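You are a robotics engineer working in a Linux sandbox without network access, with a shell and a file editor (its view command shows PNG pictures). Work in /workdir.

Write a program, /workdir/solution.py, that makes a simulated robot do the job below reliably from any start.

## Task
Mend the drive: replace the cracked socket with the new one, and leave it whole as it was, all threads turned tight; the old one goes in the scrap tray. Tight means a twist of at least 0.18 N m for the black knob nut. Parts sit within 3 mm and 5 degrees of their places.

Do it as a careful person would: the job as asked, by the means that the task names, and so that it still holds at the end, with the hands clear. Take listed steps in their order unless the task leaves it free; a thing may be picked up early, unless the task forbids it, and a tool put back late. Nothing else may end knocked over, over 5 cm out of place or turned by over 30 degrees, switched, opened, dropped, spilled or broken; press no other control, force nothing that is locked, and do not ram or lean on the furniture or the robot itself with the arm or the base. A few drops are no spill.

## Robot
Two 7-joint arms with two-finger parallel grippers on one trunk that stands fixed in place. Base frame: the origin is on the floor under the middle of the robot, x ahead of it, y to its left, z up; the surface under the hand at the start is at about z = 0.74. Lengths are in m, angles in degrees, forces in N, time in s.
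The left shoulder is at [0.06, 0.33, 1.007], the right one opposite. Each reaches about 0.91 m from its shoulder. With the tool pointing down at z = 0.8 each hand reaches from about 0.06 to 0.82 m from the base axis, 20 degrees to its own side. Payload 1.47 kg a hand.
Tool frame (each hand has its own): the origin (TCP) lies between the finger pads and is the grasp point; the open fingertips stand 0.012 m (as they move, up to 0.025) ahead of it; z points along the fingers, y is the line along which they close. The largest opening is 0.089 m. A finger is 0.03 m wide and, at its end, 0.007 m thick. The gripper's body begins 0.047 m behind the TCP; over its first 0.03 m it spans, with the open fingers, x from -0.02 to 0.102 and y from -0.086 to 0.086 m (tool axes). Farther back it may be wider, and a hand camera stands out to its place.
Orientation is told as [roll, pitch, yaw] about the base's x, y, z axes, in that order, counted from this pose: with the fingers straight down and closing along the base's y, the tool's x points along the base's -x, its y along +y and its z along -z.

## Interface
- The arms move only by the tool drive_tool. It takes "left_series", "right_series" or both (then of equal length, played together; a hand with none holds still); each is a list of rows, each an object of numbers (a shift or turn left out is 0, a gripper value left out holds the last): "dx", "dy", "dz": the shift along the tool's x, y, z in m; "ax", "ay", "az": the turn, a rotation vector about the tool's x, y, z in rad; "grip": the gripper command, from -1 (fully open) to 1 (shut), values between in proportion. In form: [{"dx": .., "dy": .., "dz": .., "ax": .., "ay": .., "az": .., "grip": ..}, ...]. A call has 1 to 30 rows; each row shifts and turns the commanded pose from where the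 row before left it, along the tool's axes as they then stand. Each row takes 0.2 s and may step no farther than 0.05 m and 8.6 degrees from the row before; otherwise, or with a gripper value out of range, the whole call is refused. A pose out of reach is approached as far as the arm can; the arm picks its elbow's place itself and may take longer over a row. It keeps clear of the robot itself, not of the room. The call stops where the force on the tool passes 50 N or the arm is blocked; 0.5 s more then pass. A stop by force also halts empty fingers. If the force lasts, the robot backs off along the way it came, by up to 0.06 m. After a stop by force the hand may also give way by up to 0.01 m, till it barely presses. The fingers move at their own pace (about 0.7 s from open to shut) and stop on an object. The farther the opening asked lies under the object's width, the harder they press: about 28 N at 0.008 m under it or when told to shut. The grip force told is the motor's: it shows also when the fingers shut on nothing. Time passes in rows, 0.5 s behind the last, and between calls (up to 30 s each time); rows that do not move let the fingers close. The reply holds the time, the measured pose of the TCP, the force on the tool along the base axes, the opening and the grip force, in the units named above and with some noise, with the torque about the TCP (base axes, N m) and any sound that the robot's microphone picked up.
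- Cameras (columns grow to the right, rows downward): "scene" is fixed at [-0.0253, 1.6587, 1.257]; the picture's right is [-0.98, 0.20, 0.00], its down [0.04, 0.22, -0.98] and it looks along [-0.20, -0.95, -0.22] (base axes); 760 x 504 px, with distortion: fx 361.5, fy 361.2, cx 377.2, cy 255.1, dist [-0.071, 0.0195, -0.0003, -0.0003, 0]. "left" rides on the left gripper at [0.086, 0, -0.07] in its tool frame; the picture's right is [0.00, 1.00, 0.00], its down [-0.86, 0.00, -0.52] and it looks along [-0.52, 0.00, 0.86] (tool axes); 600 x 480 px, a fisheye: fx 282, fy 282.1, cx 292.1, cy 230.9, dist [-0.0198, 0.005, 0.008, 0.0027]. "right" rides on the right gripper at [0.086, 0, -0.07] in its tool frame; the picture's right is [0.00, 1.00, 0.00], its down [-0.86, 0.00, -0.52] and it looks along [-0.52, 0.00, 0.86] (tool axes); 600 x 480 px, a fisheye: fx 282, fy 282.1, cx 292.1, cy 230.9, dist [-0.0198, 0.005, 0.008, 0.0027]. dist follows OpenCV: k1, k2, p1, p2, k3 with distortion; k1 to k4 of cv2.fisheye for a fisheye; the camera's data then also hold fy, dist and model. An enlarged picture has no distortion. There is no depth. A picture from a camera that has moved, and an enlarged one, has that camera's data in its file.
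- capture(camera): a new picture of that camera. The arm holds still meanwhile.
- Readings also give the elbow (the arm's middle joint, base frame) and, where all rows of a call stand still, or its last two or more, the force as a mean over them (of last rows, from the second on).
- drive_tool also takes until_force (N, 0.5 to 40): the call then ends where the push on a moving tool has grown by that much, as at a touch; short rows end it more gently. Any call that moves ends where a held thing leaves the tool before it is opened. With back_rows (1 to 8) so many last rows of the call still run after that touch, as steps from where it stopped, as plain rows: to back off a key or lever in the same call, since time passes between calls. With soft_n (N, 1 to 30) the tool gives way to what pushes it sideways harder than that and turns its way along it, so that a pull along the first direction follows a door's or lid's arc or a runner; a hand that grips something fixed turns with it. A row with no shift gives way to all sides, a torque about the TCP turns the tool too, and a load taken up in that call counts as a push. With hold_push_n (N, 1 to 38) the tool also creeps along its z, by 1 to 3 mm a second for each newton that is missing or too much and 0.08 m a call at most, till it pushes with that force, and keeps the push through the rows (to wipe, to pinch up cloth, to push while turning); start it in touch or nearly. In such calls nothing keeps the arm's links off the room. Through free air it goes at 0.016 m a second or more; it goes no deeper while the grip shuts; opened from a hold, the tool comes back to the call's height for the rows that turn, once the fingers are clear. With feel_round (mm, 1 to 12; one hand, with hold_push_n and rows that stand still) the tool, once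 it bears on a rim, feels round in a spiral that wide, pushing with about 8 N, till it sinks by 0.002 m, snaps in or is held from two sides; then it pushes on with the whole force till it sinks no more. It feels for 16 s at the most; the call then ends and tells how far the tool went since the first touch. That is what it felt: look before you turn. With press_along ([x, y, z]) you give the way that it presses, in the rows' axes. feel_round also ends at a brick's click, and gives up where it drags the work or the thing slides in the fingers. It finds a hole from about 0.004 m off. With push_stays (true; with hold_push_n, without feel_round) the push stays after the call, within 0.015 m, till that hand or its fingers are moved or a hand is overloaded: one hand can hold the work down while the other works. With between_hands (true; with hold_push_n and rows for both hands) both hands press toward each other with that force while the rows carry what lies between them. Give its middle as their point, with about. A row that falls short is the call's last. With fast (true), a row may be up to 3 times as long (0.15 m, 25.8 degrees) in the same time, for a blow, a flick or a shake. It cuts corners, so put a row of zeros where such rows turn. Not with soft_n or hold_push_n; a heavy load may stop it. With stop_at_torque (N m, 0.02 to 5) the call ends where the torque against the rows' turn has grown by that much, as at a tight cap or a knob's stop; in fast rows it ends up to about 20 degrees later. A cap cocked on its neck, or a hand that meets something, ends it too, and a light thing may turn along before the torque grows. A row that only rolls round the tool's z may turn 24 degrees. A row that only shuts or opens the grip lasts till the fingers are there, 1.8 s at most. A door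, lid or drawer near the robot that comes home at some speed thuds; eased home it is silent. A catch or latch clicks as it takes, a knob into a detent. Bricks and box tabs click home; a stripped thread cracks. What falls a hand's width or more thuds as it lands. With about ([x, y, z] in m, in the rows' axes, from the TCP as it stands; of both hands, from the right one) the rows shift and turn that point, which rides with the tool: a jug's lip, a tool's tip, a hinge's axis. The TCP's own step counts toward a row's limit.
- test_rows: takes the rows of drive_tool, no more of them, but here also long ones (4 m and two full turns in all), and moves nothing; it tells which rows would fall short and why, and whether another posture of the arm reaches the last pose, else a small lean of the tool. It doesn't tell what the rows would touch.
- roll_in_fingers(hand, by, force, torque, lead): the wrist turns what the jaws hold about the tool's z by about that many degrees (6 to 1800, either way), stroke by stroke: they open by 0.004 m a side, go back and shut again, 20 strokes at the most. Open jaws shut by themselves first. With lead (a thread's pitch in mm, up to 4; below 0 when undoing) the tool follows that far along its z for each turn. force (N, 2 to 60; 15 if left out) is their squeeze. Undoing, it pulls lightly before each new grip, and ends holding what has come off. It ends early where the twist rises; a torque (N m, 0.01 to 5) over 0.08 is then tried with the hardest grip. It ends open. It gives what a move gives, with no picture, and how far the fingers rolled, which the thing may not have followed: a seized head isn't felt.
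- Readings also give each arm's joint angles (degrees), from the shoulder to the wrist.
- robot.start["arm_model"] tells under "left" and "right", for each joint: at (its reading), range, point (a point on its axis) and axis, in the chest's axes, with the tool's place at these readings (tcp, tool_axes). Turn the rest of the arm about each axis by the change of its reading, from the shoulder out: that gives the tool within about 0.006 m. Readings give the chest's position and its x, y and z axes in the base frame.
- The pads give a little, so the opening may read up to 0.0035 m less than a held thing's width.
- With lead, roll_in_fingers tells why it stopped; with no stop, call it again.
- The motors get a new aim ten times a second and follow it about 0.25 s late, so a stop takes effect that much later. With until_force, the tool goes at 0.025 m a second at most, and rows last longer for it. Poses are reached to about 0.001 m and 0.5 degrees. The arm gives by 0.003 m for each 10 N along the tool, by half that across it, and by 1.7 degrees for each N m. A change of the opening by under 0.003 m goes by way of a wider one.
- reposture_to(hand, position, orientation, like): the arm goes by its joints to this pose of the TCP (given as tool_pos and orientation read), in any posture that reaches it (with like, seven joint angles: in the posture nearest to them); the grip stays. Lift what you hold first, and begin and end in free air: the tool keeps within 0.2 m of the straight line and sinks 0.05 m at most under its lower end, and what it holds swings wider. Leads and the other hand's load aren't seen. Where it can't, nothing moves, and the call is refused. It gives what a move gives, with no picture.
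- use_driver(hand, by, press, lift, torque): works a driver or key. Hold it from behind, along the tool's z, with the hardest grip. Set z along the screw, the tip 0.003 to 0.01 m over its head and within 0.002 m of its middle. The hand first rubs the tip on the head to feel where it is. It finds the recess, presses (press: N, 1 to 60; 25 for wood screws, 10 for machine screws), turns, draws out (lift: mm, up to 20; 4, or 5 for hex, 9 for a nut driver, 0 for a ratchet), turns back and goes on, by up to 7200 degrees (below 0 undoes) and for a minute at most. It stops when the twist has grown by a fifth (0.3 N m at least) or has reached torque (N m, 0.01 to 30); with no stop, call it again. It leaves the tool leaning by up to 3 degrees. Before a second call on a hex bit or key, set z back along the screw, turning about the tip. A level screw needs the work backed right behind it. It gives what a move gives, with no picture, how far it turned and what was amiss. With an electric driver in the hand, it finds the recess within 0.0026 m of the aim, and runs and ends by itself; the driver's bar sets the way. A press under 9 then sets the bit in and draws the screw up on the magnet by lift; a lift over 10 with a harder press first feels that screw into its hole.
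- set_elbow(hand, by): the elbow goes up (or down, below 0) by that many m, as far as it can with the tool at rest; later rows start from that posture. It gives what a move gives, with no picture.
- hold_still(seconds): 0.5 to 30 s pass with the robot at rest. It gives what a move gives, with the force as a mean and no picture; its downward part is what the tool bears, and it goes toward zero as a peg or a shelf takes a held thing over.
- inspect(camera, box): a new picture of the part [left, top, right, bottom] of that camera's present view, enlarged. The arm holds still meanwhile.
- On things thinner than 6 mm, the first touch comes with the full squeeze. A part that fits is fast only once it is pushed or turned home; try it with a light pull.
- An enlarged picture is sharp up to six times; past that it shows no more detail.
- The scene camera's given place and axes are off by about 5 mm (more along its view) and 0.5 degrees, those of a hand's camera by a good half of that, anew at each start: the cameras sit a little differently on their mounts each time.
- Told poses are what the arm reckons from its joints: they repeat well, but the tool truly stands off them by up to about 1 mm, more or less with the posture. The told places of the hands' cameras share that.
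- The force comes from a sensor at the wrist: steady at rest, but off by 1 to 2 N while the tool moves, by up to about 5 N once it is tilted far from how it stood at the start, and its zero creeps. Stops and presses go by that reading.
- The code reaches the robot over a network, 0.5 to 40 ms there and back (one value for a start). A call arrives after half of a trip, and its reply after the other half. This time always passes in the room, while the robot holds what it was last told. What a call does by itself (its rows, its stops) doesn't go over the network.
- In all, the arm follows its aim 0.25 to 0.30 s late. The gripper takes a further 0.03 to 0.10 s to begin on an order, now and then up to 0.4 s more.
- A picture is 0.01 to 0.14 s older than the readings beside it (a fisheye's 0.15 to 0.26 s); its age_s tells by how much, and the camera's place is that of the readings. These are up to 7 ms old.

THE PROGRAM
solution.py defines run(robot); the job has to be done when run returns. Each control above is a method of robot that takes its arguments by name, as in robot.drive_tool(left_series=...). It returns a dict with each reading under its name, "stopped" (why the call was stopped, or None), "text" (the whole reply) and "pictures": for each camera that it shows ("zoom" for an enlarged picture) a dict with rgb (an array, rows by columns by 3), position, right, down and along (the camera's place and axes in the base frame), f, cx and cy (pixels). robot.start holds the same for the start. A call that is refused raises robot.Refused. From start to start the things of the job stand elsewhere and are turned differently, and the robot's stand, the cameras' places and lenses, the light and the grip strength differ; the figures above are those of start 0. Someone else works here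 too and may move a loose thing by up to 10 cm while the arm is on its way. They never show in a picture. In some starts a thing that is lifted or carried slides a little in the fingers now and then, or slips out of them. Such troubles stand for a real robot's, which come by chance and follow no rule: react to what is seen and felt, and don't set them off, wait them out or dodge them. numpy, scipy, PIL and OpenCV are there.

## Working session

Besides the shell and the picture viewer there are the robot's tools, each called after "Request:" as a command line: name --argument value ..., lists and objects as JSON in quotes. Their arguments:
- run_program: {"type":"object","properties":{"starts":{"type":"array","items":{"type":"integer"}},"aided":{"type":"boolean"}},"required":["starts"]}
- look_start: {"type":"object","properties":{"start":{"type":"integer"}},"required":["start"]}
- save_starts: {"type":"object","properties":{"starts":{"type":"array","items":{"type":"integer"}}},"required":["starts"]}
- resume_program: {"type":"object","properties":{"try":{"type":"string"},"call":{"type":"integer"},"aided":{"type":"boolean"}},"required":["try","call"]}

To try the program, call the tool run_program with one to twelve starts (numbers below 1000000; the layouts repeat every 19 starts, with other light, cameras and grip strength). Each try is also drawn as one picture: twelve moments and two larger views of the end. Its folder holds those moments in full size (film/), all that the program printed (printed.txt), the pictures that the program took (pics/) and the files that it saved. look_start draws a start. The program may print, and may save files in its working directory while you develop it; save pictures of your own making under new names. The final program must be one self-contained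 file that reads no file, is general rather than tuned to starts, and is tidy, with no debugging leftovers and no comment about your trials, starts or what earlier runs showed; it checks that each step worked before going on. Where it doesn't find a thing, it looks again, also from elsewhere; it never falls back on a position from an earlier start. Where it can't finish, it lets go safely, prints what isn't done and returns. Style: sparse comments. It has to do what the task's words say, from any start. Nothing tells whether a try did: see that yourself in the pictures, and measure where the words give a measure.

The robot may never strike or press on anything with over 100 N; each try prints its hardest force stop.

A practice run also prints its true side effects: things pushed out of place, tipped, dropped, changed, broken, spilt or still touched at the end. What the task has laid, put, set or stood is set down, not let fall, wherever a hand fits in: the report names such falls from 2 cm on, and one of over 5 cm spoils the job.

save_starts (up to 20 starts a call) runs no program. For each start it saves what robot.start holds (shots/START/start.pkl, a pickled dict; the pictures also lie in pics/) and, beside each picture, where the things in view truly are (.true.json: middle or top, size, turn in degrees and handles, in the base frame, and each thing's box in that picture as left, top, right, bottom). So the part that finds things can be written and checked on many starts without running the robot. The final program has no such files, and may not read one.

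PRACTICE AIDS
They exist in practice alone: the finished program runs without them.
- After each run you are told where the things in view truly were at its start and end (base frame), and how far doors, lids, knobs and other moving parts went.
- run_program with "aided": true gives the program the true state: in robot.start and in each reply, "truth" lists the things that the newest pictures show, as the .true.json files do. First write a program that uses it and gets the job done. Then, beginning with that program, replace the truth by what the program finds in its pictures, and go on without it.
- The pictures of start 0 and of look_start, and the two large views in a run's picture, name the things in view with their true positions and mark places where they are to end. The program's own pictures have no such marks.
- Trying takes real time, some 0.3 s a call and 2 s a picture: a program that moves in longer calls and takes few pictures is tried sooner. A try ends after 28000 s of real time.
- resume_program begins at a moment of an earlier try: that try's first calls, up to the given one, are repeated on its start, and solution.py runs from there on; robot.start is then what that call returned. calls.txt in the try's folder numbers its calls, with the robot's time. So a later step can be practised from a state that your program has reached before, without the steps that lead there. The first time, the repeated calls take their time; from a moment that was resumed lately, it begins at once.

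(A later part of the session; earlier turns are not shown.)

```bash
cd /workdir && cat src/d_view.py src/e_find.py
```

```text
# ---------------------------------------------------------------- pictures

def tip_reach(width):
    """How far the fingertips stand ahead of the TCP at an opening."""
    return np.sqrt(0.055 ** 2 - ((width - 0.017) / 2) ** 2) - 0.0298


@lru_cache(None)
def hand_shape(opening_mm, with_camera=False):
    half, tip = opening_mm / 2, tip_reach(opening_mm * MM) / MM
    solids = [box(-20, 20, -50, 50, -77, -47, drawn=False), box(-38, 38, -52, 52, -260, -66, drawn=False)]
    if with_camera:
        solids.append(box(20, 108, -35, 35, -120, -47, drawn=False))
    for side in (1, -1):
        def ring(inner, outer, z, x=15.5):
            return level(rectangle(-x, x, side * inner, side * outer), z)
        solids += [Solid(ring(half, half + 7.5, tip), ring(half, half + 7.5, tip - 16), drawn=False),
                   Solid(ring(half, half + 12, tip - 15), ring(half, half + 12, tip - 33), drawn=False),
                   Solid(ring(half, half + 22, tip - 30, 19), ring(half, half + 26, tip - 45, 19), drawn=False),
                   Solid(ring(half, half + 26, tip - 45, 19), ring(12, 52 + half * 0.75, -62, 20), drawn=False)]
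    return Shape(solids)


def sample(image, pixels):
    pixels = np.asarray(pixels, np.float32)
    count = pixels.size // 2
    padded = np.zeros((count // 1024 * 1024 + 1024, 2), np.float32)
    padded[:count] = pixels.reshape(-1, 2)
    values = cv2.remap(image, padded.reshape(-1, 1024, 2), None, cv2.INTER_LINEAR, borderMode=cv2.BORDER_REPLICATE)
    return values.reshape(-1, *image.shape[2:])[:count].reshape(*pixels.shape[:-1], *image.shape[2:])


class View:
    """One picture from a hand camera, with the tool's pose and opening at that moment."""

    def __init__(self, picture, tool, width, mount):
        self.picture, self.tool, self.mount = picture, tool, mount
        self.hand = hand_shape(round(width / MM))
        axes = np.array([picture["right"], picture["down"], picture["along"]]).T
        self.told = inv(tool) @ pose(picture["position"], Rotation.from_matrix(axes).as_matrix())
        self.rgb = np.asarray(picture["rgb"], np.float32)
        self.tone = cv2.GaussianBlur(np.sqrt(self.rgb + 6) * 16, (0, 0), 0.8)

    @property
    def camera(self):
        return self.tool @ nudged(self.told, self.mount)

    def pixels(self, seen):
        """Pixels of points given in the camera's own axes."""
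        p = self.picture
        if p.get("model") == "fisheye":
            off = np.hypot(seen[..., 0], seen[..., 1]) + 1e-12
            angle = np.arctan2(off, seen[..., 2])
            bent = angle * np.polyval([*p["dist"][::-1], 1], np.minimum(angle, 1.4) ** 2)
            plane = seen[..., :2] * (bent / off)[..., None]
        else:
            plane = seen[..., :2] / np.maximum(seen[..., 2:], 1e-4)
        return plane * [p["f"], p.get("fy", p["f"])] + [p["cx"], p["cy"]]

    def project(self, points):
        return self.pixels(apply(inv(self.camera), points))

    def scale(self, points):
        """Pixels to the millimetre at these points."""
        return self.picture["f"] * MM / np.linalg.norm(points - self.camera[:3, 3], axis=-1).mean()

    def covers(self, pixels, margin=3):
        p, (height, width) = self.picture, self.rgb.shape[:2]
        inside = ((pixels >= margin) & (pixels < np.array([width, height]) - margin - 1)).all(-1)
        if p.get("model") == "fisheye":
            inside &= np.linalg.norm(pixels - [p["cx"], p["cy"]], axis=-1) < 1.04 * p["f"]
        return inside

    def shows(self, points, bodies=()):
        """Which of the points are in the picture, with neither the hand nor one of the bodies in the way."""
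        index, eye = np.flatnonzero(self.covers(self.project(points))), self.camera[:3, 3]
        for shape, T in [(self.hand, self.tool)] + [(body.shape, body.world(self.tool)) for body in bodies]:
            local, local_eye = apply(inv(T), points[index]), apply(inv(T), eye)
            index = index[~np.any([solid.hides(local, local_eye) for solid in shape.solids], axis=0)]
        return np.isin(np.arange(len(points)), index)

    def outline(self, body, bodies):
        """The body's visible edge samples, in its own frame: points and tangents."""
        T, shape = body.world(self.tool), body.shape
        index = shape.facing(apply(inv(T), self.camera[:3, 3]))
        index = index[self.shows(apply(T, shape.points[index]), bodies)]
        return shape.points[index], shape.tangents[index]

    def strokes(self, points, tangents):
        """Pixels of edge samples, their directions there, and their weights: foreshortened edges count less."""
        pixels = self.project(points)
        along = self.project(points + tangents * 0.1 * MM) - pixels
        return pixels, unit(along), np.minimum(1, np.linalg.norm(along, axis=-1) * 10 / self.scale(points))

    def edges_near(self, pixels, along, reach):
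        """For each pixel, the offsets across its direction of the strongest edges there (inf for none)."""
        steps = np.arange(-reach - 2, reach + 2.01, 0.5)
        line = pixels[:, None] + across(along)[:, None] * steps[:, None]
        strips = [sample(self.tone, line + along[:, None] * shift) for shift in (-2, 0, 2)]
        slope = sum(strip[:, 2:] - strip[:, :-2] for strip in strips) / 3
        strength = np.linalg.norm(slope, axis=2)
        sideways = np.linalg.norm(strips[2] - strips[0], axis=2)[:, 1:-1] / 4
        before, here, after = strength[:, :-2], strength[:, 1:-1], strength[:, 2:]
        peak = (here > before) & (here >= after) & (here > 3.0) & (sideways[:, 1:-1] < 0.4 * here)
        peak &= here > 0.3 * cv2.dilate(here, np.ones((1, 13)))
        offsets = steps[2:-2] + 0.25 * (before - after) / np.minimum(before - 2 * here + after, -1e-6)
        best = np.argsort(np.where(peak, -here, 0), axis=1)[:, :4]
        return np.where(np.take_along_axis(peak, best, 1), np.take_along_axis(offsets, best, 1), np.inf)

    @cached_property
    def grain(self):
        """Where edges run and which way, as a vector at twice their angle."""
        dx, dy = (cv2.Sobel(self.tone, cv2.CV_32F, 1 - k, k) / 8 for k in (0, 1))
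        xx, yy, xy = (dx * dx).sum(2), (dy * dy).sum(2), (dx * dy).sum(2)
        return np.dstack([yy - xx, -2 * xy]) / (xx + yy + 60)[..., None]

    @cached_property
    def tints(self):
        """How much each pixel looks like each kind of thing, judged against the green bench."""
        red, green, blue = np.log(cv2.GaussianBlur(self.rgb, (0, 0), 1.0) + 4).transpose(2, 0, 1)
        hues = np.dstack([green - (red + blue) / 2, red - blue, (red + green + blue) / 3])
        plain = hues[(np.abs(hues[..., 1]) < 0.4) & (hues[..., 2] > 3.8)]
        bench = np.median(plain[plain[:, 0] > np.percentile(plain[:, 0], 93) - 0.07], 0)
        greener, warmer, brighter = (hues - bench).transpose(2, 0, 1).astype(np.float32)
        off = np.hypot(np.maximum(-greener / 0.09, greener / 0.2), warmer / 0.3)
        other = np.maximum(ramp(off, 0.75, 1.15), ramp(brighter, -1.0, -1.4))
        reddish = ramp(greener, -0.22, -0.32) * ramp(warmer, 0.2, 0.4)
        orange = ramp(warmer, 0.6, 0.9) * ramp(greener, -0.4, -0.3)
        return {"other": other, "red": reddish, "orange": orange, "dull": other * (1 - np.maximum(reddish, orange)),
                "dark": ramp(brighter, -0.4, -0.8) * other, "blue": ramp(warmer, -0.4, -0.7)}


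def across(along):
    return np.stack([-along[..., 1], along[..., 0]], -1)


class Body:
    """A shape at a pose T, in the base frame or, while it is held, in the tool frame."""

    def __init__(self, shape, T, tint="dull", fold=1):
        self.shape, self.T, self.tint, self.fold = shape, T, tint, fold
        self.held, self.lost, self.match = False, False, 0.0

    def world(self, tool):
        return tool @ self.T if self.held else self.T

    def corners(self, grown=1.0):
        return apply(self.T, self.shape.middle + grown * (self.shape.corners - self.shape.middle))

    def twins(self):
        """The turns after which the body looks the same."""
        return [flat(0, 0, 0, 360 * k / self.fold) for k in range(self.fold)]

    def rests(self):
        """The different ways in which the body can lie, as rotations; upright comes first."""
        downs = [-UP]
        for down in self.shape.footings:
            if all(angle_between(apply(twin, down), other) > 24 for twin in self.twins() for other in downs):
                downs.append(down)
        return [laying(down) for down in downs]


def fit(views, doubts, others=(), reaches=(4.0, 2.0, 1.0), calibrate=False):
    """Move bodies, and if asked the camera's mount, until their edges lie on those in the pictures.

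    doubts tells for each body how far it may be off. Each reach is the search distance of one round,
    in millimetres. Afterwards a body's match tells what share of its visible edges was found.
    """
    free, mount = list(doubts), views[0].mount
    bodies = free + [body for body in others if body not in doubts]
    stiffness = np.concatenate([*doubts.values(), spread(4, 0.5) * (1 if calibrate else 1e-4)]) ** -2.0
    priors, first_mount = [body.T for body in free], mount.copy()
    for reach in reaches:
        groups = []
        for view, (k, body) in product(views, enumerate(free)):
            points, tangents = view.outline(body, bodies)
            if len(points) >= 5:
                T = body.world(view.tool)
                pixels, along, weights = view.strokes(apply(T, points), tangents @ T[:3, :3].T)
                scale, normals = view.scale(apply(T, points)), across(along)
                span = max(2.0, reach * scale)
                found = view.edges_near(pixels, along, np.ceil(span)) + (pixels * normals).sum(1)[:, None]
                groups.append((view, k, points, normals, weights, found, span, scale))
        for width in (1.6, 1.1, 0.8, 0.65, 0.55, 0.55):
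            errors = np.concatenate([*map(twist_between, priors, [body.T for body in free]), mount - first_mount])
            H, g = np.diag(stiffness), -errors * stiffness
            tally = np.zeros((len(free), 2))
            for view, k, points, normals, weights, found, span, scale in groups:
                body, camera, axes = free[k], view.camera, view.tool[:3, :3]
                T = body.world(view.tool)
                world = apply(T, points)
                seen = apply(inv(camera), world)
                pixels = view.pixels(seen)
                misses = np.clip(found - (pixels * normals).sum(1)[:, None], -1e3, 1e3)
                miss = misses[np.arange(len(misses)), np.abs(misses).argmin(1)]
                tally[k] += weights @ (np.abs(miss) < max(1.0, 0.45 * scale)), weights.sum()
                trust = weights * np.maximum(0, 1 - (miss / max(1.5, width * span)) ** 2) ** 2 / max(3, 2 * scale) ** 2
                slope = np.stack([((view.pixels(seen + step) - pixels) * normals).sum(1) / 1e-6
                                  for step in np.eye(3) * 1e-6], 1) @ camera[:3, :3].T
                J = np.zeros((len(miss), len(stiffness)))
                J[:, 6 * k:6 * k + 6] = np.hstack([part @ axes if body.held else part
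                                                   for part in (slope, np.cross(world - T[:3, 3], slope))])
                J[:, -6:] = -np.hstack([slope @ axes, np.cross(world - camera[:3, 3], slope) @ axes])
                H += J.T @ (J * trust[:, None])
                g += J.T @ (miss * trust)
            step = np.linalg.solve(H, g)
            for k, body in enumerate(free):
                body.T = nudged(body.T, step[6 * k:6 * k + 6])
                body.match = tally[k, 0] / max(tally[k, 1], 25)
            if calibrate:
                mount += step[-6:]


# ---------------------------------------------------------------- finding things

def twists(*ranges):
    """A grid of twists. Each range is (axis 0 to 5, half its width, step), in millimetres or degrees."""
    steps = [np.arange(-round(half / step), round(half / step) + 1) * step for _, half, step in ranges]
    grid = np.zeros((np.prod([len(values) for values in steps]), 6))
    grid[:, [axis for axis, *_ in ranges]] = list(product(*steps))
    return grid * spread(1, 1)


def sweep(views, body, others, grid, blur, pivot=None):
    """Move the body by that twist of the grid which lays its outline best on the edges in the pictures."""
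    pivot = apply(body.T, body.shape.middle) if pivot is None else pivot
    turns = Rotation.from_rotvec(grid[:, 3:]).as_matrix()
    turned, origins = turns @ body.T[:3, :3], turns @ (body.T[:3, 3] - pivot) + pivot + grid[:, :3]
    scores = np.zeros(len(grid))
    for view in views:
        points, tangents = view.outline(body, [body, *others])
        if len(points) < 5:
            continue
        some = slice(None, None, 1 + len(points) // 200)
        parent = view.tool if body.held else np.eye(4)
        places = apply(parent, points[some] @ turned.transpose(0, 2, 1) + origins[:, None])
        pixels, along, weights = view.strokes(places, tangents[some] @ (parent[:3, :3] @ turned).transpose(0, 2, 1))
        grain = sample(cv2.GaussianBlur(view.grain, (0, 0), max(0.5, blur * view.scale(places))), pixels)
        x, y = along[..., 0], along[..., 1]
        scores += (weights * (grain[..., 0] * (x * x - y * y) + grain[..., 1] * 2 * x * y)).sum(1) * some.step
    best = np.argmax(scores - 1e-6 * np.linalg.norm(grid, axis=1))
    body.T = pose(origins[best], turned[best])


def layer(views, tint, xs, ys, z, bodies=()):
    """How much each cell of a level grid has the tint in every view that shows it; nan if none does."""
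    cells = np.stack([*np.meshgrid(xs, ys, indexing="ij"), np.full((len(xs), len(ys)), z)], -1).reshape(-1, 3)
    values = np.full(len(cells), np.nan, np.float32)
    for view in views:
        shown = view.shows(cells, bodies)
        values[shown] = np.fmin(values[shown], sample(view.tints[tint], view.project(cells[shown])))
    return values.reshape(len(xs), len(ys))


def top_and_rim(shape, T, cell):
    """Points on the upper faces of a shape at pose T, and points on the ground just round it."""
    steps = np.arange(-shape.radius - 0.02, shape.radius + 0.02, cell)
    xy = np.stack(np.meshgrid(steps, steps), -1).reshape(-1, 2) + apply(T, shape.middle)[:2]
    tops, drawn = np.full(len(xy), -1.0), np.zeros(len(xy), bool)
    for solid in (solid.moved(T) for solid in shape.solids):
        rising = solid.normals[:, 2] > 0.01
        z = ((solid.offsets - xy @ solid.normals[:, :2].T)[:, rising] / solid.normals[rising, 2]).min(1)
        higher = (solid.distance(np.c_[xy, z]) < 1e-6) & (z > tops)
        tops[higher], drawn[higher] = z[higher], solid.drawn
    away = cv2.distanceTransform((tops < 0).astype(np.uint8).reshape(len(steps), -1), cv2.DIST_L2, 3).ravel() * cell
    top, rim = np.c_[xy, tops][drawn], level(xy[(away > 0.008) & (away < 0.019)], 0)
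    shuffle = np.random.default_rng(0).permutation
    return shuffle(top)[:60], shuffle(rim)[:40]


def likely_poses(views, body, others, centre, radius, rests, floor, count):
    """The poses near centre at which the body's colour fills its outline and stops there, best first."""
    cell = float(np.clip(body.shape.radius / 16, 0.002, 0.006))
    pad, half = int((1.5 * body.shape.radius + 0.03) / cell), int(radius / cell)
    steps = np.arange(-half - pad, half + pad + 1) * cell

    @lru_cache(None)
    def tinted(height):
        return np.nan_to_num(layer(views, body.tint, centre[0] + steps, centre[1] + steps, floor + height, others), nan=0.3)

    def mean_under(points):
        corners = np.round(points[:, :2] / cell).astype(int) + pad
        return sum(tinted(round(z / 0.008) * 0.008)[i:i + 2 * half + 1, j:j + 2 * half + 1]
                   for (i, j), z in zip(corners, points[:, 2])) / len(points)

    peaks = []
    for rest in rests:
        T = body.shape.resting(rest)
        top, rim = top_and_rim(body.shape, T, cell)
        for yaw in np.arange(0, 360 / (body.fold if rest[2, 2] > 0.9 else 1), 7.5):
            scores = mean_under(top @ turn(UP, yaw).T) - 0.6 * mean_under(rim @ turn(UP, yaw).T)
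            for i, j in zip(*np.nonzero((scores > 0.25) & (scores >= cv2.dilate(scores, np.ones((9, 9)))))):
                place = flat(centre[0] + (i - half) * cell, centre[1] + (j - half) * cell, floor, yaw)
                peaks.append((float(scores[i, j]), place @ T))
    chosen = []
    for score, T in sorted(peaks, key=lambda peak: -peak[0])[:600]:
        if len(chosen) < count and all(
                distance > 0.5 * body.shape.radius or angle > 20 for distance, angle in (apart(T, U) for _, U in chosen)):
            chosen.append((score, T))
    return chosen


def find(views, body, others, centre, radius, rests=(np.eye(3),), floor=BENCH, least=0.5, count=8):
    """Search for a body lying near centre. Moves it there and tells if it was found."""
    size = body.shape.radius / MM
    step = max(1.5, size / 45)
    grid = twists((0, 4 * step, step), (1, 4 * step, step), (5, 9, float(np.degrees(step / size))))
    before, results = body.T, []
    for colour, T in likely_poses(views, body, others, centre, radius, rests, floor, count):
        body.T = T
        sweep(views, body, others, grid, step / 2)
        fit(views, {body: spread((5, 5, 1.5), (0.3, 0.3, 8))}, others, (2 * step, step, 1.0))
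        if body.match >= least:
            results.append((body.match + 0.5 * colour, body.match, body.T))
    if not results:
        body.T, body.match = before, 0.0
        return False
    _, body.match, body.T = max(results, key=lambda result: result[0])
    return True
```

```bash
cd /workdir && cat src/f_arm.py src/g_parts.py
```

```text
# ---------------------------------------------------------------- arms

ARM_LENGTH, WRIST_BACK, WRIST_ASIDE = 0.649, 0.247, 0.076
FULL_OPENING = 0.089
TRAVEL_HEIGHT = BENCH + 0.24
STILL = {}


def row(twist):
    """The row that moves the tool by a twist, told in its own frame."""
    return {key: float(value) for key, value in zip(("dx", "dy", "dz", "ax", "ay", "az"), np.round(twist, 7)) if value}


def grip_row(opening):
    return {"grip": float(np.clip(1 - 2 * opening / FULL_OPENING, -1, 1))}


def rows_through(start, waypoints, pace):
    rows = []
    for end in waypoints:
        distance, angle = apart(start, end)
        count = max(1, int(np.ceil(max(distance / pace, angle / min(8.4, 600 * pace)))))
        poses = [nudged(start, twist_between(start, end) * k / count) for k in range(count + 1)]
        rows += [row(twist_between(np.eye(4), inv(a) @ b)) for a, b in zip(poses, poses[1:])]
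        start = end
    return rows


def lean_of(tool):
    return angle_between(tool[:3, 2], -UP)


class Arm:
    def __init__(self, robot, side, readings):
        self.robot, self.side, self.readings = robot, side, readings
        self.sign = 1 if side == "left" else -1
        chest = pose(readings["chest position"], np.array(readings["chest axes"]).T)
        self.shoulder = apply(chest, robot.start["arm_model"][side]["point"][1])
        self.mount, self.calibrated = np.zeros(6), False
        self.load = self.hold = None
        self.wide = View(robot.start["pictures"][side], self.pose, self.width, self.mount)

    def read(self, name):
        return np.array(self.readings[f"{self.side}_{name}"], float)

    @property
    def pose(self):
        return pose(self.read("tool_pos"), Rotation.from_euler("xyz", self.read("orientation"), degrees=True).as_matrix() @ DOWN)

    @property
    def width(self):
        return float(self.read("grip_width"))

    def take(self, part, hold):
        self.load, self.hold = part, hold
        part.held, part.T = True, inv(self.pose) @ part.T

    def leave(self, lost=False):
        part, self.load = self.load, None
        part.held, part.lost, part.T = False, lost, self.pose @ part.T

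    # Reach

    def slack(self, T):
        """How much farther the arm could stretch with the tool at T."""
        inward = self.shoulder - (T[:3, 3] - WRIST_BACK * T[:3, 2])
        aside = unit(inward - (inward @ T[:3, 2]) * T[:3, 2])
        return ARM_LENGTH - np.linalg.norm(inward - WRIST_ASIDE * aside)

    def bearing(self, T):
        x, y, _ = T[:3, 3] - WRIST_BACK * T[:3, 2] - self.shoulder
        return np.degrees(np.arctan2(y, x))

    def roll(self, T):
        """The last joint's turn from the middle of its range, anticlockwise from above."""
        return (yaw_of(T[:3, :3] @ DOWN) - self.bearing(T)) % 360 - 180

    def strain(self, T, reserve=True):
        """How awkward a pose is; infinite if it is out of reach. A hand that leans far has to point outward."""
        slack, roll = self.slack(T), abs(self.roll(T))
        sideways = angle_between(unit(T[:3, 2] * [1, 1, 0]), turn(UP, self.bearing(T)) @ X)
        if not 0.005 + 0.007 * reserve <= slack <= 0.42 or roll > 166 - 14 * reserve or lean_of(T) > (82 if sideways < 30 else 40):
            return np.inf
        return roll / 2 + 1500 * max(0, 0.03 - slack)

    def within_reach(self, T):
        inward = unit((self.shoulder - T[:3, 3]) * [1, 1, 0])
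        for _ in range(200):
            if self.slack(T) >= 0.01:
                break
            T = shifted(T, 0.002 * inward)
        return T

    def way_up(self, T, height):
        """Poses from T up to a height, drawn in toward the shoulder where the reach ends."""
        rise = max(0.0, height - T[2, 3])
        return [self.within_reach(raised(T, z)) for z in np.linspace(0, rise, 2 + int(rise / 0.044))[1:]]

    def upright(self, position, roll):
        T = pose(position, DOWN)
        return pose(position, turn(UP, roll + 180 + self.bearing(T)) @ DOWN)

    def crossing(self, target):
        """Poses on the straight way to the target, turning the way round that the last joint allows."""
        start = self.pose
        swing = self.roll(target) + self.bearing(target) - self.roll(start) - self.bearing(start)
        tipping = Rotation.from_matrix(turn(UP, -swing) @ target[:3, :3] @ start[:3, :3].T).as_rotvec()
        shift = target[:3, 3] - start[:3, 3]
        count = 2 + int(max(np.linalg.norm(shift) / 0.03, (abs(swing) + np.degrees(np.linalg.norm(tipping))) / 8))
        return [pose(start[:3, 3] + s * shift, turn(UP, s * swing) @ Rotation.from_rotvec(s * tipping).as_matrix() @ start[:3, :3])
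                for s in np.linspace(0, 1, count)]

    # Moving

    def drive(self, rows, **options):
        """Play the rows. Tells whether they ran to their end, without a stop by force or torque."""
        for first in range(0, len(rows), 30):
            self.readings.update(self.robot.drive_tool(**{f"{self.side}_series": rows[first:first + 30]}, **options))
            text, stopped = self.readings["text"], self.readings["stopped"]
            if self.load and ("left the tool" in text or self.width < 0.004):
                self.leave(lost=True)
                raise Trouble("it slipped out of the fingers")
            if "out of reach" in text:
                raise Trouble(f"the {self.side} hand fell short of its aim")
            if stopped and not ("until_force" in options or "stop_at_torque" in options or "feel_round" in options) or "left the tool" in text:
                raise Trouble(f"the {self.side} hand was {stopped}")
            if stopped:
                return False
        return True

    def move(self, *waypoints, pace=0.045):
        self.drive(rows_through(self.pose, waypoints, pace) + [STILL])

    def feel(self, *waypoints, force=5.0, pace=0.005):
        """Move slowly and stop at a touch. Tells whether the way was free."""
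        return self.drive(rows_through(self.pose, waypoints, pace) + [STILL], until_force=force)

    def settle(self, T):
        distance, angle = apart(self.pose, T)
        if distance > 0.9 * MM or angle > 0.8:
            self.move(T, pace=0.005)

    def grip(self, opening):
        self.drive([grip_row(opening)])

    def travel(self, target):
        """Take the empty hand to the target, over the top of everything on the bench."""
        distance, angle = apart(self.pose, target)
        if distance < 0.03 and angle < 25 and abs(self.roll(self.pose) - self.roll(target)) < 30:
            return self.move(target, pace=0.02)
        if self.pose[2, 3] < TRAVEL_HEIGHT - 0.01:
            self.move(*self.way_up(self.pose, TRAVEL_HEIGHT))
        down = [target] + self.way_up(target, TRAVEL_HEIGHT)
        self.reposture(down[-1])
        self.move(*down[::-1])

    def reposture(self, T):
        """Go to T by the joints, with the elbow up in the plane of the arm."""
        like = [-self.sign * self.bearing(T), 15, 0, 115, 0, 75, self.sign * self.roll(T)]
        angles = Rotation.from_matrix(T[:3, :3] @ DOWN).as_euler("xyz", degrees=True)
        self.readings.update(self.robot.reposture_to(hand=self.side, position=T[:3, 3].tolist(),
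                                                     orientation=angles.tolist(), like=[float(a) for a in like]))
        if apart(self.pose, T)[0] > 0.02:
            raise Trouble(f"the {self.side} hand did not get to its aim")

    def rest(self):
        place = self.upright(self.shoulder + [0.22, self.sign * 0.16, 0.09], 0)
        if apart(self.pose, place)[0] > 0.03:
            self.travel(place)

    def look(self, points=None):
        """A new picture: the whole view, or an enlarged one of these points."""
        time.sleep(0.25)
        if points is None:
            picture = self.robot.capture(camera=self.side)["pictures"][self.side]
        else:
            pixels = self.wide.project(apply(self.wide.tool @ inv(self.pose), points))
            size = np.array(self.wide.rgb.shape[1::-1])
            low, high = np.clip(pixels.min(0), 0, size), np.clip(pixels.max(0), 0, size)
            half = np.clip((high - low).max() / 2 + 15, 60, 190)
            centre = np.clip((low + high) / 2, half, size - half)
            corners = [int(value) for value in (*(centre - half), *(centre + half))]
            picture = self.robot.inspect(camera=self.side, box=corners)["pictures"]["zoom"]
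        return View(picture, self.pose, self.width, self.mount)


# ---------------------------------------------------------------- parts and the bench

# A place to grip a part, in millimetres in its frame; the fingers close along the axis.
Grip = namedtuple("Grip", "point axis width opening cost", defaults=[0])
# The tool's pose in the part's frame.
Hold = namedtuple("Hold", "tool width opening cost")
LEANS = (0, 5, -5, 9, -9, 13, -13, 19, -19, 30, -30)


class Part(Body):
    """A part of the drive. Its seat is given in the frame's axes; the last `guided` millimetres lead into it."""

    def __init__(self, name, shape, seat, guided, grips, tint="dull", fold=1, threaded=False):
        super().__init__(shape, np.eye(4), tint, fold)
        self.name, self.seat, self.guided, self.threaded = name, pose(np.array(seat) * MM), guided * MM, threaded
        self.grips, self.fixed, self.offset = grips, True, np.eye(4)

    def holds(self):
        """The ways to take the part from above, as it lies."""
        lowest = self.corners()[:, 2].min()
        for grip, side, lean in product(self.grips, (1, -1), LEANS):
            y = side * self.T[:3, :3] @ grip.axis
            if abs(y[2]) < 0.6:
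                z = unit(y * y[2] - UP)
                R = np.c_[np.cross(y, z), y, z] @ turn(Y, lean)
                tip = apply(self.T, np.array(grip.point) * MM) + z * 4.5 * MM
                tip[2] = max(tip[2], lowest + 0.002 + 0.0155 * abs(R[2, 0]))
                tool = backed(pose(tip, R), tip_reach(grip.width * MM))
                yield Hold(inv(self.T) @ tool, grip.width * MM, grip.opening * MM, grip.cost + 8 * lean_of(tool))

    def attitude(self, tool, opening):
        """How to put the part down with the tool so placed on it, as (cost, pose over the ground).

        It goes upright if the hand can lean far enough; else it is tipped to fall upright, or on a side.
        """
        approach, hand = tool[:3, 2], apply(tool, hand_shape(round(opening / MM), True).corners)
        sides = [side * grip.axis for grip in self.grips if grip.axis[2] == 0 and grip.width < 55 for side in (1, -1)]
        options = []
        for (rank, goal), most in product([(0, -UP)] + [(1, side) for side in sides], (78, 64, 52, 30, 0)):
            lean = min(most, angle_between(approach, goal))
            down = turn(unit(np.cross(approach, goal)), lean) @ approach
            T, left = self.shape.resting(laying(down)), angle_between(down, goal)
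            fall = max(0.0, 0.0015 - apply(T, hand)[:, 2].min())
            if fall < 0.019 and (lean < 35 or tool[:3, 0] @ down < 0.35):
                options.append((300 * rank + 500 * (left > 30) + 6 * min(left, 40) + 1e4 * fall + lean / 10, raised(T, fall)))
        return min(options, key=lambda option: option[0], default=(2000, self.shape.resting(laying(approach))))


def drive_parts():
    """The parts in the order in which they come off, and last the new socket."""
    nut = [Grip((0, 0, 14), turn(UP, angle) @ X, 29, 38) for angle in (22.5, 67.5, 112.5, 157.5)]
    nut.append(Grip((0, 0, 10), UP, 20, 34, 60))
    guard = [Grip((x, 0, 14.5), axis, width, width + 17, 2 * abs(x)) for x in (0, 45, -45) for axis, width in ((Y, 36.6), (UP, 28.6))]
    spring = [Grip((0, 0, 6.8), Y, 11.5, 28), Grip((0, 0, 6.8), UP, 11.5, 28), Grip((0, 0, 6.8), X, 61, 73, 100)]
    motor = [Grip((0, 0, 91.5), Y, 52.5, 70)] + [Grip((0, 0, 60), turn(UP, angle) @ X, 48, 66, 60) for angle in range(0, 180, 20)]
    keeper = [Grip((0, 0, 10.5), X, 22, 40), Grip((0, 0, 10), UP, 20, 38), Grip((0, 0, 10), Y, 68, 80, 100)]
    socket = [Grip((0, 0, 12), X, 67, 77), Grip((18.5, 0, 10.5), Y, 21.6, 42, 60), Grip((18.5, 0, 9.8), UP, 19.5, 40, 60)]
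    return [Part("first knob nut", nut_shape(), (-105, 0, 123.7), 6.5, nut, "dark", 8, threaded=True),
            Part("second knob nut", nut_shape(), (105, 0, 123.7), 6.5, nut, "dark", 8, threaded=True),
            Part("guard", guard_shape(), (0, 0, 117.9), 12, guard, fold=2),
            Part("spring pack", spring_shape(), (27.5, -48.05, 117.6), 12, spring, fold=2),
            Part("motor", motor_shape(), (-42.2, 0, 12.4), 15, motor),
            Part("keeper", keeper_shape(), (47.85, 0, 96.8), 16, keeper, "blue", 2),
            Part("cracked socket", socket_shape(), (29.3, 0, 76.4), 6, socket),
            Part("new socket", socket_shape(), (29.3, 0, 76.4), 6, socket, "orange")]


class BenchMap:
    """Where the bench is bare, and how tall the unknown things on it may be."""
    CELL = 0.005
    XS, YS = np.arange(0.1, 1.05, CELL), np.arange(-0.8, 0.9, CELL)

    def __init__(self, views, known):
        layers = np.array([layer([view], "other", self.XS, self.YS, BENCH, known) for view in views])
        covered = np.nansum(layers, axis=0) / np.where(np.isnan(layers).all(0), np.nan, np.isfinite(layers).sum(0))
        _, patches, sizes, _ = cv2.connectedComponentsWithStats((covered < 0.4).astype(np.uint8))
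        areas = sizes[1:, cv2.CC_STAT_AREA]
        self.bare = np.isin(patches, 1 + np.flatnonzero(areas > 0.2 * areas.max()))
        on_bench = np.cumsum(self.bare, axis=0) > 0
        self.unknown, self.edge = ~self.bare & ~np.isnan(covered) & on_bench, self.inside(on_bench)
        self.heights = np.clip(2.5 * (self.inside(self.unknown) - 0.012), 0, 0.27)

    def inside(self, mask):
        return cv2.distanceTransform(mask.astype(np.uint8), cv2.DIST_L2, 5) * self.CELL

    def cells(self, points):
        index = np.round((points[..., :2] - [self.XS[0], self.YS[0]]) / self.CELL).astype(int)
        return np.clip(index[..., 0], 0, len(self.XS) - 1), np.clip(index[..., 1], 0, len(self.YS) - 1)

    def under(self, points):
        outline = cv2.convexHull(np.c_[self.cells(points)[::-1]])
        return cv2.fillConvexPoly(np.zeros(self.bare.shape, np.uint8), outline, 1) > 0

    def headroom(self, points):
        return (points[:, 2] - BENCH - self.heights[self.cells(points)]).min()

    def room(self, margins):
        """For each cell, the distance to the nearest thing, with an extra margin round each of these bodies."""
        return np.min([self.inside(self.bare)] + [self.inside(~self.under(body.corners())) - margin for body, margin in margins], 0)

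    def skyline(self, bodies):
        """For each cell, the height at which a thing passes safely over it."""
        tops = np.where(self.unknown, 0.05, 0.012)
        for corners in (apply(body.T, solid.corners) for body in bodies for solid in body.shape.solids):
            tops = np.maximum(tops, self.under(corners) * (corners[:, 2].max() - BENCH))
        return BENCH + np.maximum(self.heights, 0.018 + cv2.dilate(tops, cv2.getStructuringElement(cv2.MORPH_ELLIPSE, (9, 9))))
```

```bash
cd /workdir && cat src/h_scene.py
```

```text
# ---------------------------------------------------------------- what is where

ON_BENCH = spread((4, 4, 1), (0.3, 0.3, 5))
ON_DRIVE = spread(2, (1, 1, 3))
ANYHOW = spread(3, 5)
IN_HAND = spread((2, 0.7, 2), (0.7, 2, 1.5))


class Scene:
    """The things on the bench, and the looking that keeps track of them."""

    def __init__(self, robot):
        self.robot, readings = robot, dict(robot.start)
        self.arms = [Arm(robot, side, readings) for side in ("left", "right")]
        self.main = self.arms[0]
        self.parts = drive_parts()
        *self.covers, self.old, self.new = self.parts
        self.frame = frame_shape()
        self.drive = Body(self.frame, flat(0.6, 0, BENCH))
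        self.tray = Body(tray_shape(), flat(0.55, 0, BENCH), "red", 2)
        self.new.T, self.new.lost, self.tray.lost = self.tray.T, True, True
        self.set_fixed(self.new, False)

    def set_fixed(self, part, fixed):
        """Count a part into the drive's shape, or let it be a body of its own."""
        if fixed:
            part.offset = inv(self.drive.T @ part.seat) @ part.T
        elif not part.lost:
            part.T = self.drive.T @ part.seat @ part.offset
        part.fixed = fixed
        self.drive.shape = joined([(self.frame, np.eye(4))] + [(p.shape, p.seat @ p.offset) for p in self.parts if p.fixed])

    def bodies(self, but=None):
        return [body for body in [self.drive, self.tray] + [part for part in self.parts if not part.fixed]
                if body is not but and not body.lost]

    def seated(self, part):
        """Whether a part is on its seat or on the way into it."""
        off = inv(self.drive.T @ part.seat) @ part.T
        return np.hypot(*off[:2, 3]) < 0.005 and -0.004 < off[2, 3] < part.guided + 0.003 and tilt_of(off) < 8

    def over(self, body, part, margin=0.0):
        """Whether the part's middle is within the body's outline as seen from above."""
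        middle, corners = apply(inv(body.T) @ part.T, part.shape.middle)[:2], body.shape.corners[:, :2]
        return (corners.min(0) - margin < middle).all() and (middle < corners.max(0) + margin).all()

    def on_bench(self, part):
        return part.corners()[:, 2].min() < BENCH + 0.004 and not any(self.over(body, part) for body in (self.drive, self.tray))

    def survey(self):
        views = [arm.wide for arm in self.arms]
        self.hunt(self.drive, 0.4, views, least=0.3)
        self.main = min(self.arms, key=lambda arm: np.linalg.norm(arm.shoulder - self.drive.T[:3, 3]))
        views += self.call_up(self.main)
        for body in (self.tray, self.new):
            self.hunt(body, 0.5, views, least=0.25)
        self.bench = BenchMap(views, self.bodies())

    def call_up(self, arm):
        """Clear the way for an arm. The first time, find out how its camera sits, by views all round the drive."""
        for other in self.arms:
            if other is not arm:
                other.rest()
        if arm.calibrated:
            return []
        views = []
        for roll, lean in ((-140, 0), (-50, -18), (40, 8), (135, -15)):
            R = arm.upright(self.drive.T[:3, 3], roll)[:3, :3] @ turn(Y, lean)
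            aim = self.drive.T[:3, 3] + R @ (0.05, 0, -0.17)
            arm.travel(arm.within_reach(pose((*aim[:2], TRAVEL_HEIGHT + 0.02), R)))
            views.append(arm.look())
        for _ in range(2):
            self.drive.T = flat(*self.drive.T[:2, 3], BENCH, yaw_of(self.drive.T))
            fit(views, {self.drive: spread((8, 8, 0.1), (0.05, 0.05, 3))}, self.bodies(), (8, 5, 3, 2, 1), calibrate=True)
            if self.drive.match > 0.5:
                arm.calibrated = True
                return views
            arm.mount[:] = 0
            self.hunt(self.drive, 0.15, views[-1:], least=0.3)
        raise Trouble("the drive does not look as it should")

    def nearest_arm(self, point):
        return min(self.arms, key=lambda arm: np.linalg.norm(arm.shoulder - point) - 0.12 * arm.calibrated)

    def view_from(self, arm, point, height, roll, points=None):
        """A picture from beside and above a point."""
        if arm.width < 0.07:
            arm.grip(0.075)
        tool = arm.upright((*point[:2], height), roll)
        arm.travel(arm.within_reach(shifted(tool, 0.02 * tool[:3, 0])))
        return arm.look(points)

    def hunt(self, body, radius, views=(), least=0.4):
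        """Find a body that stands upright on the bench, in the given views or else in new ones from all round."""
        centre, others = body.T[:3, 3], self.bodies(body)
        body.lost = True
        for (dx, dy), roll in (((0, 0), 100), ((0, -0.5), -100), ((0, 0.5), 100), ((0.4, -0.3), 0), ((-0.4, 0), -140), ((0, 0), 0)):
            if views and find(views, body, others, centre, radius, least=least):
                body.lost = False
                return
            spot = centre + radius * np.array([dx, dy, 0])
            arm = self.nearest_arm(spot)
            for other in self.arms:
                if other is not arm:
                    other.rest()
            views = [self.view_from(arm, spot, TRAVEL_HEIGHT + 0.04, roll)]
        raise Trouble("something is nowhere to be seen")

    def locate(self, part):
        """Find a part that has slipped or been moved, however it lies."""
        before, others = part.T, self.bodies(part)
        arm = self.nearest_arm(before[:3, 3])
        self.call_up(arm)
        for radius, rolls in ((0.2, (-120, 0, 120)), (0.45, (-140, -50, 50, 140))):
            views = [self.view_from(arm, before[:3, 3], TRAVEL_HEIGHT + radius / 5, roll) for roll in rolls]
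            if self.search(views, part, others, before[:3, 3], radius, 0.3):
                middle = apply(part.T, part.shape.middle)
                height = self.bench.skyline(others)[self.bench.under(middle + circle(0, 0, 0.09) @ np.eye(2, 3))].max()
                height = np.clip(max(height, part.corners()[:, 2].max() + 0.06) + 0.03, 0, TRAVEL_HEIGHT)
                views = [self.view_from(arm, middle, height, roll, part.corners(1.5)) for roll in (110, 0, -110)]
                if self.search(views, part, others, middle, 0.03, 0.5):
                    part.T = min((part.T @ twin for twin in part.twins()), key=lambda T: apart(before, T)[1])
                    part.lost = False
                    return
            part.T = before
        raise Trouble(f"the {part.name} is nowhere to be seen")

    def search(self, views, part, others, centre, radius, least):
        return find(views, part, others, centre, radius, part.rests(), BENCH, least, 16)

    def measure(self, arm, doubts, points, reaches=(5, 3, 1.5, 1)):
        view = arm.look(points)
        fit([view], doubts, self.bodies(), reaches)
        return view

    def confirm(self, body, before, least, within):
        if body.match < least or apart(before, body.T)[0] > within:
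            body.T, body.lost = before, True
            raise Trouble(f"the {getattr(body, 'name', 'drive or the tray')} is not where it was")

    def measure_part(self, arm, part, within=0.008):
        """Look closely at a part that is not in the hand, and at the drive too if it sits there."""
        before = part.T
        if self.seated(part):
            drive = self.drive.T
            view = arm.look(part.corners(1.4))
            if part.threaded:
                sweep([view], part, self.bodies(part), twists((0, 2, 1), (1, 2, 1), (5, 22, 3)), 0.5)
            fit([view], {self.drive: ON_BENCH, part: ON_DRIVE}, self.bodies(), (4, 2.5, 1.5, 1))
            self.confirm(self.drive, drive, 0.45, 0.02)
        else:
            self.measure(arm, {part: ON_BENCH if tilt_of(part.T) < 3 else ANYHOW}, part.corners())
        self.confirm(part, before, 0.4, within)
        if self.seated(part):
            part.T = levelled(part.T)
        elif tilt_of(part.T) < 3 and self.on_bench(part):
            part.T = flat(*part.T[:2, 3], BENCH, yaw_of(part.T))

    def measure_held(self, arm, beyond=(), doubts=None):
        """Find how the load sits in the fingers, in one picture with whatever else is to be measured."""
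        part = arm.load
        before, others = part.T, self.bodies(part)
        view = self.measure(arm, {part: IN_HAND, **(doubts or {})}, np.vstack([apply(arm.pose, part.corners()), *beyond]), (3, 2, 1.2, 1))
        if part.match < 0.6 or apart(before, part.T)[0] > 0.002:
            results = [(part.match, part.T)]
            slides, rolls = twists((0, 12, 1.5), (2, 12, 1.5), (4, 24, 3)), twists((0, 2, 1), (1, 1, 1), (5, 24, 2))
            rolls[:, 3:] = rolls[:, 5:] * -arm.pose[2, :3]
            for grids in ((rolls,), (rolls, slides, rolls), (slides, rolls, slides)):
                part.T = before
                for grid in grids:
                    sweep([view], part, others, grid, 0.8, UP * 0.018)
                fit([view], {part: 2 * IN_HAND}, others, (3, 2, 1.2, 1))
                results.append((part.match, part.T))
            part.match, part.T = max(results, key=lambda result: result[0])
        if part.match < 0.4:
            part.T = before
        return part.match >= 0.4
```

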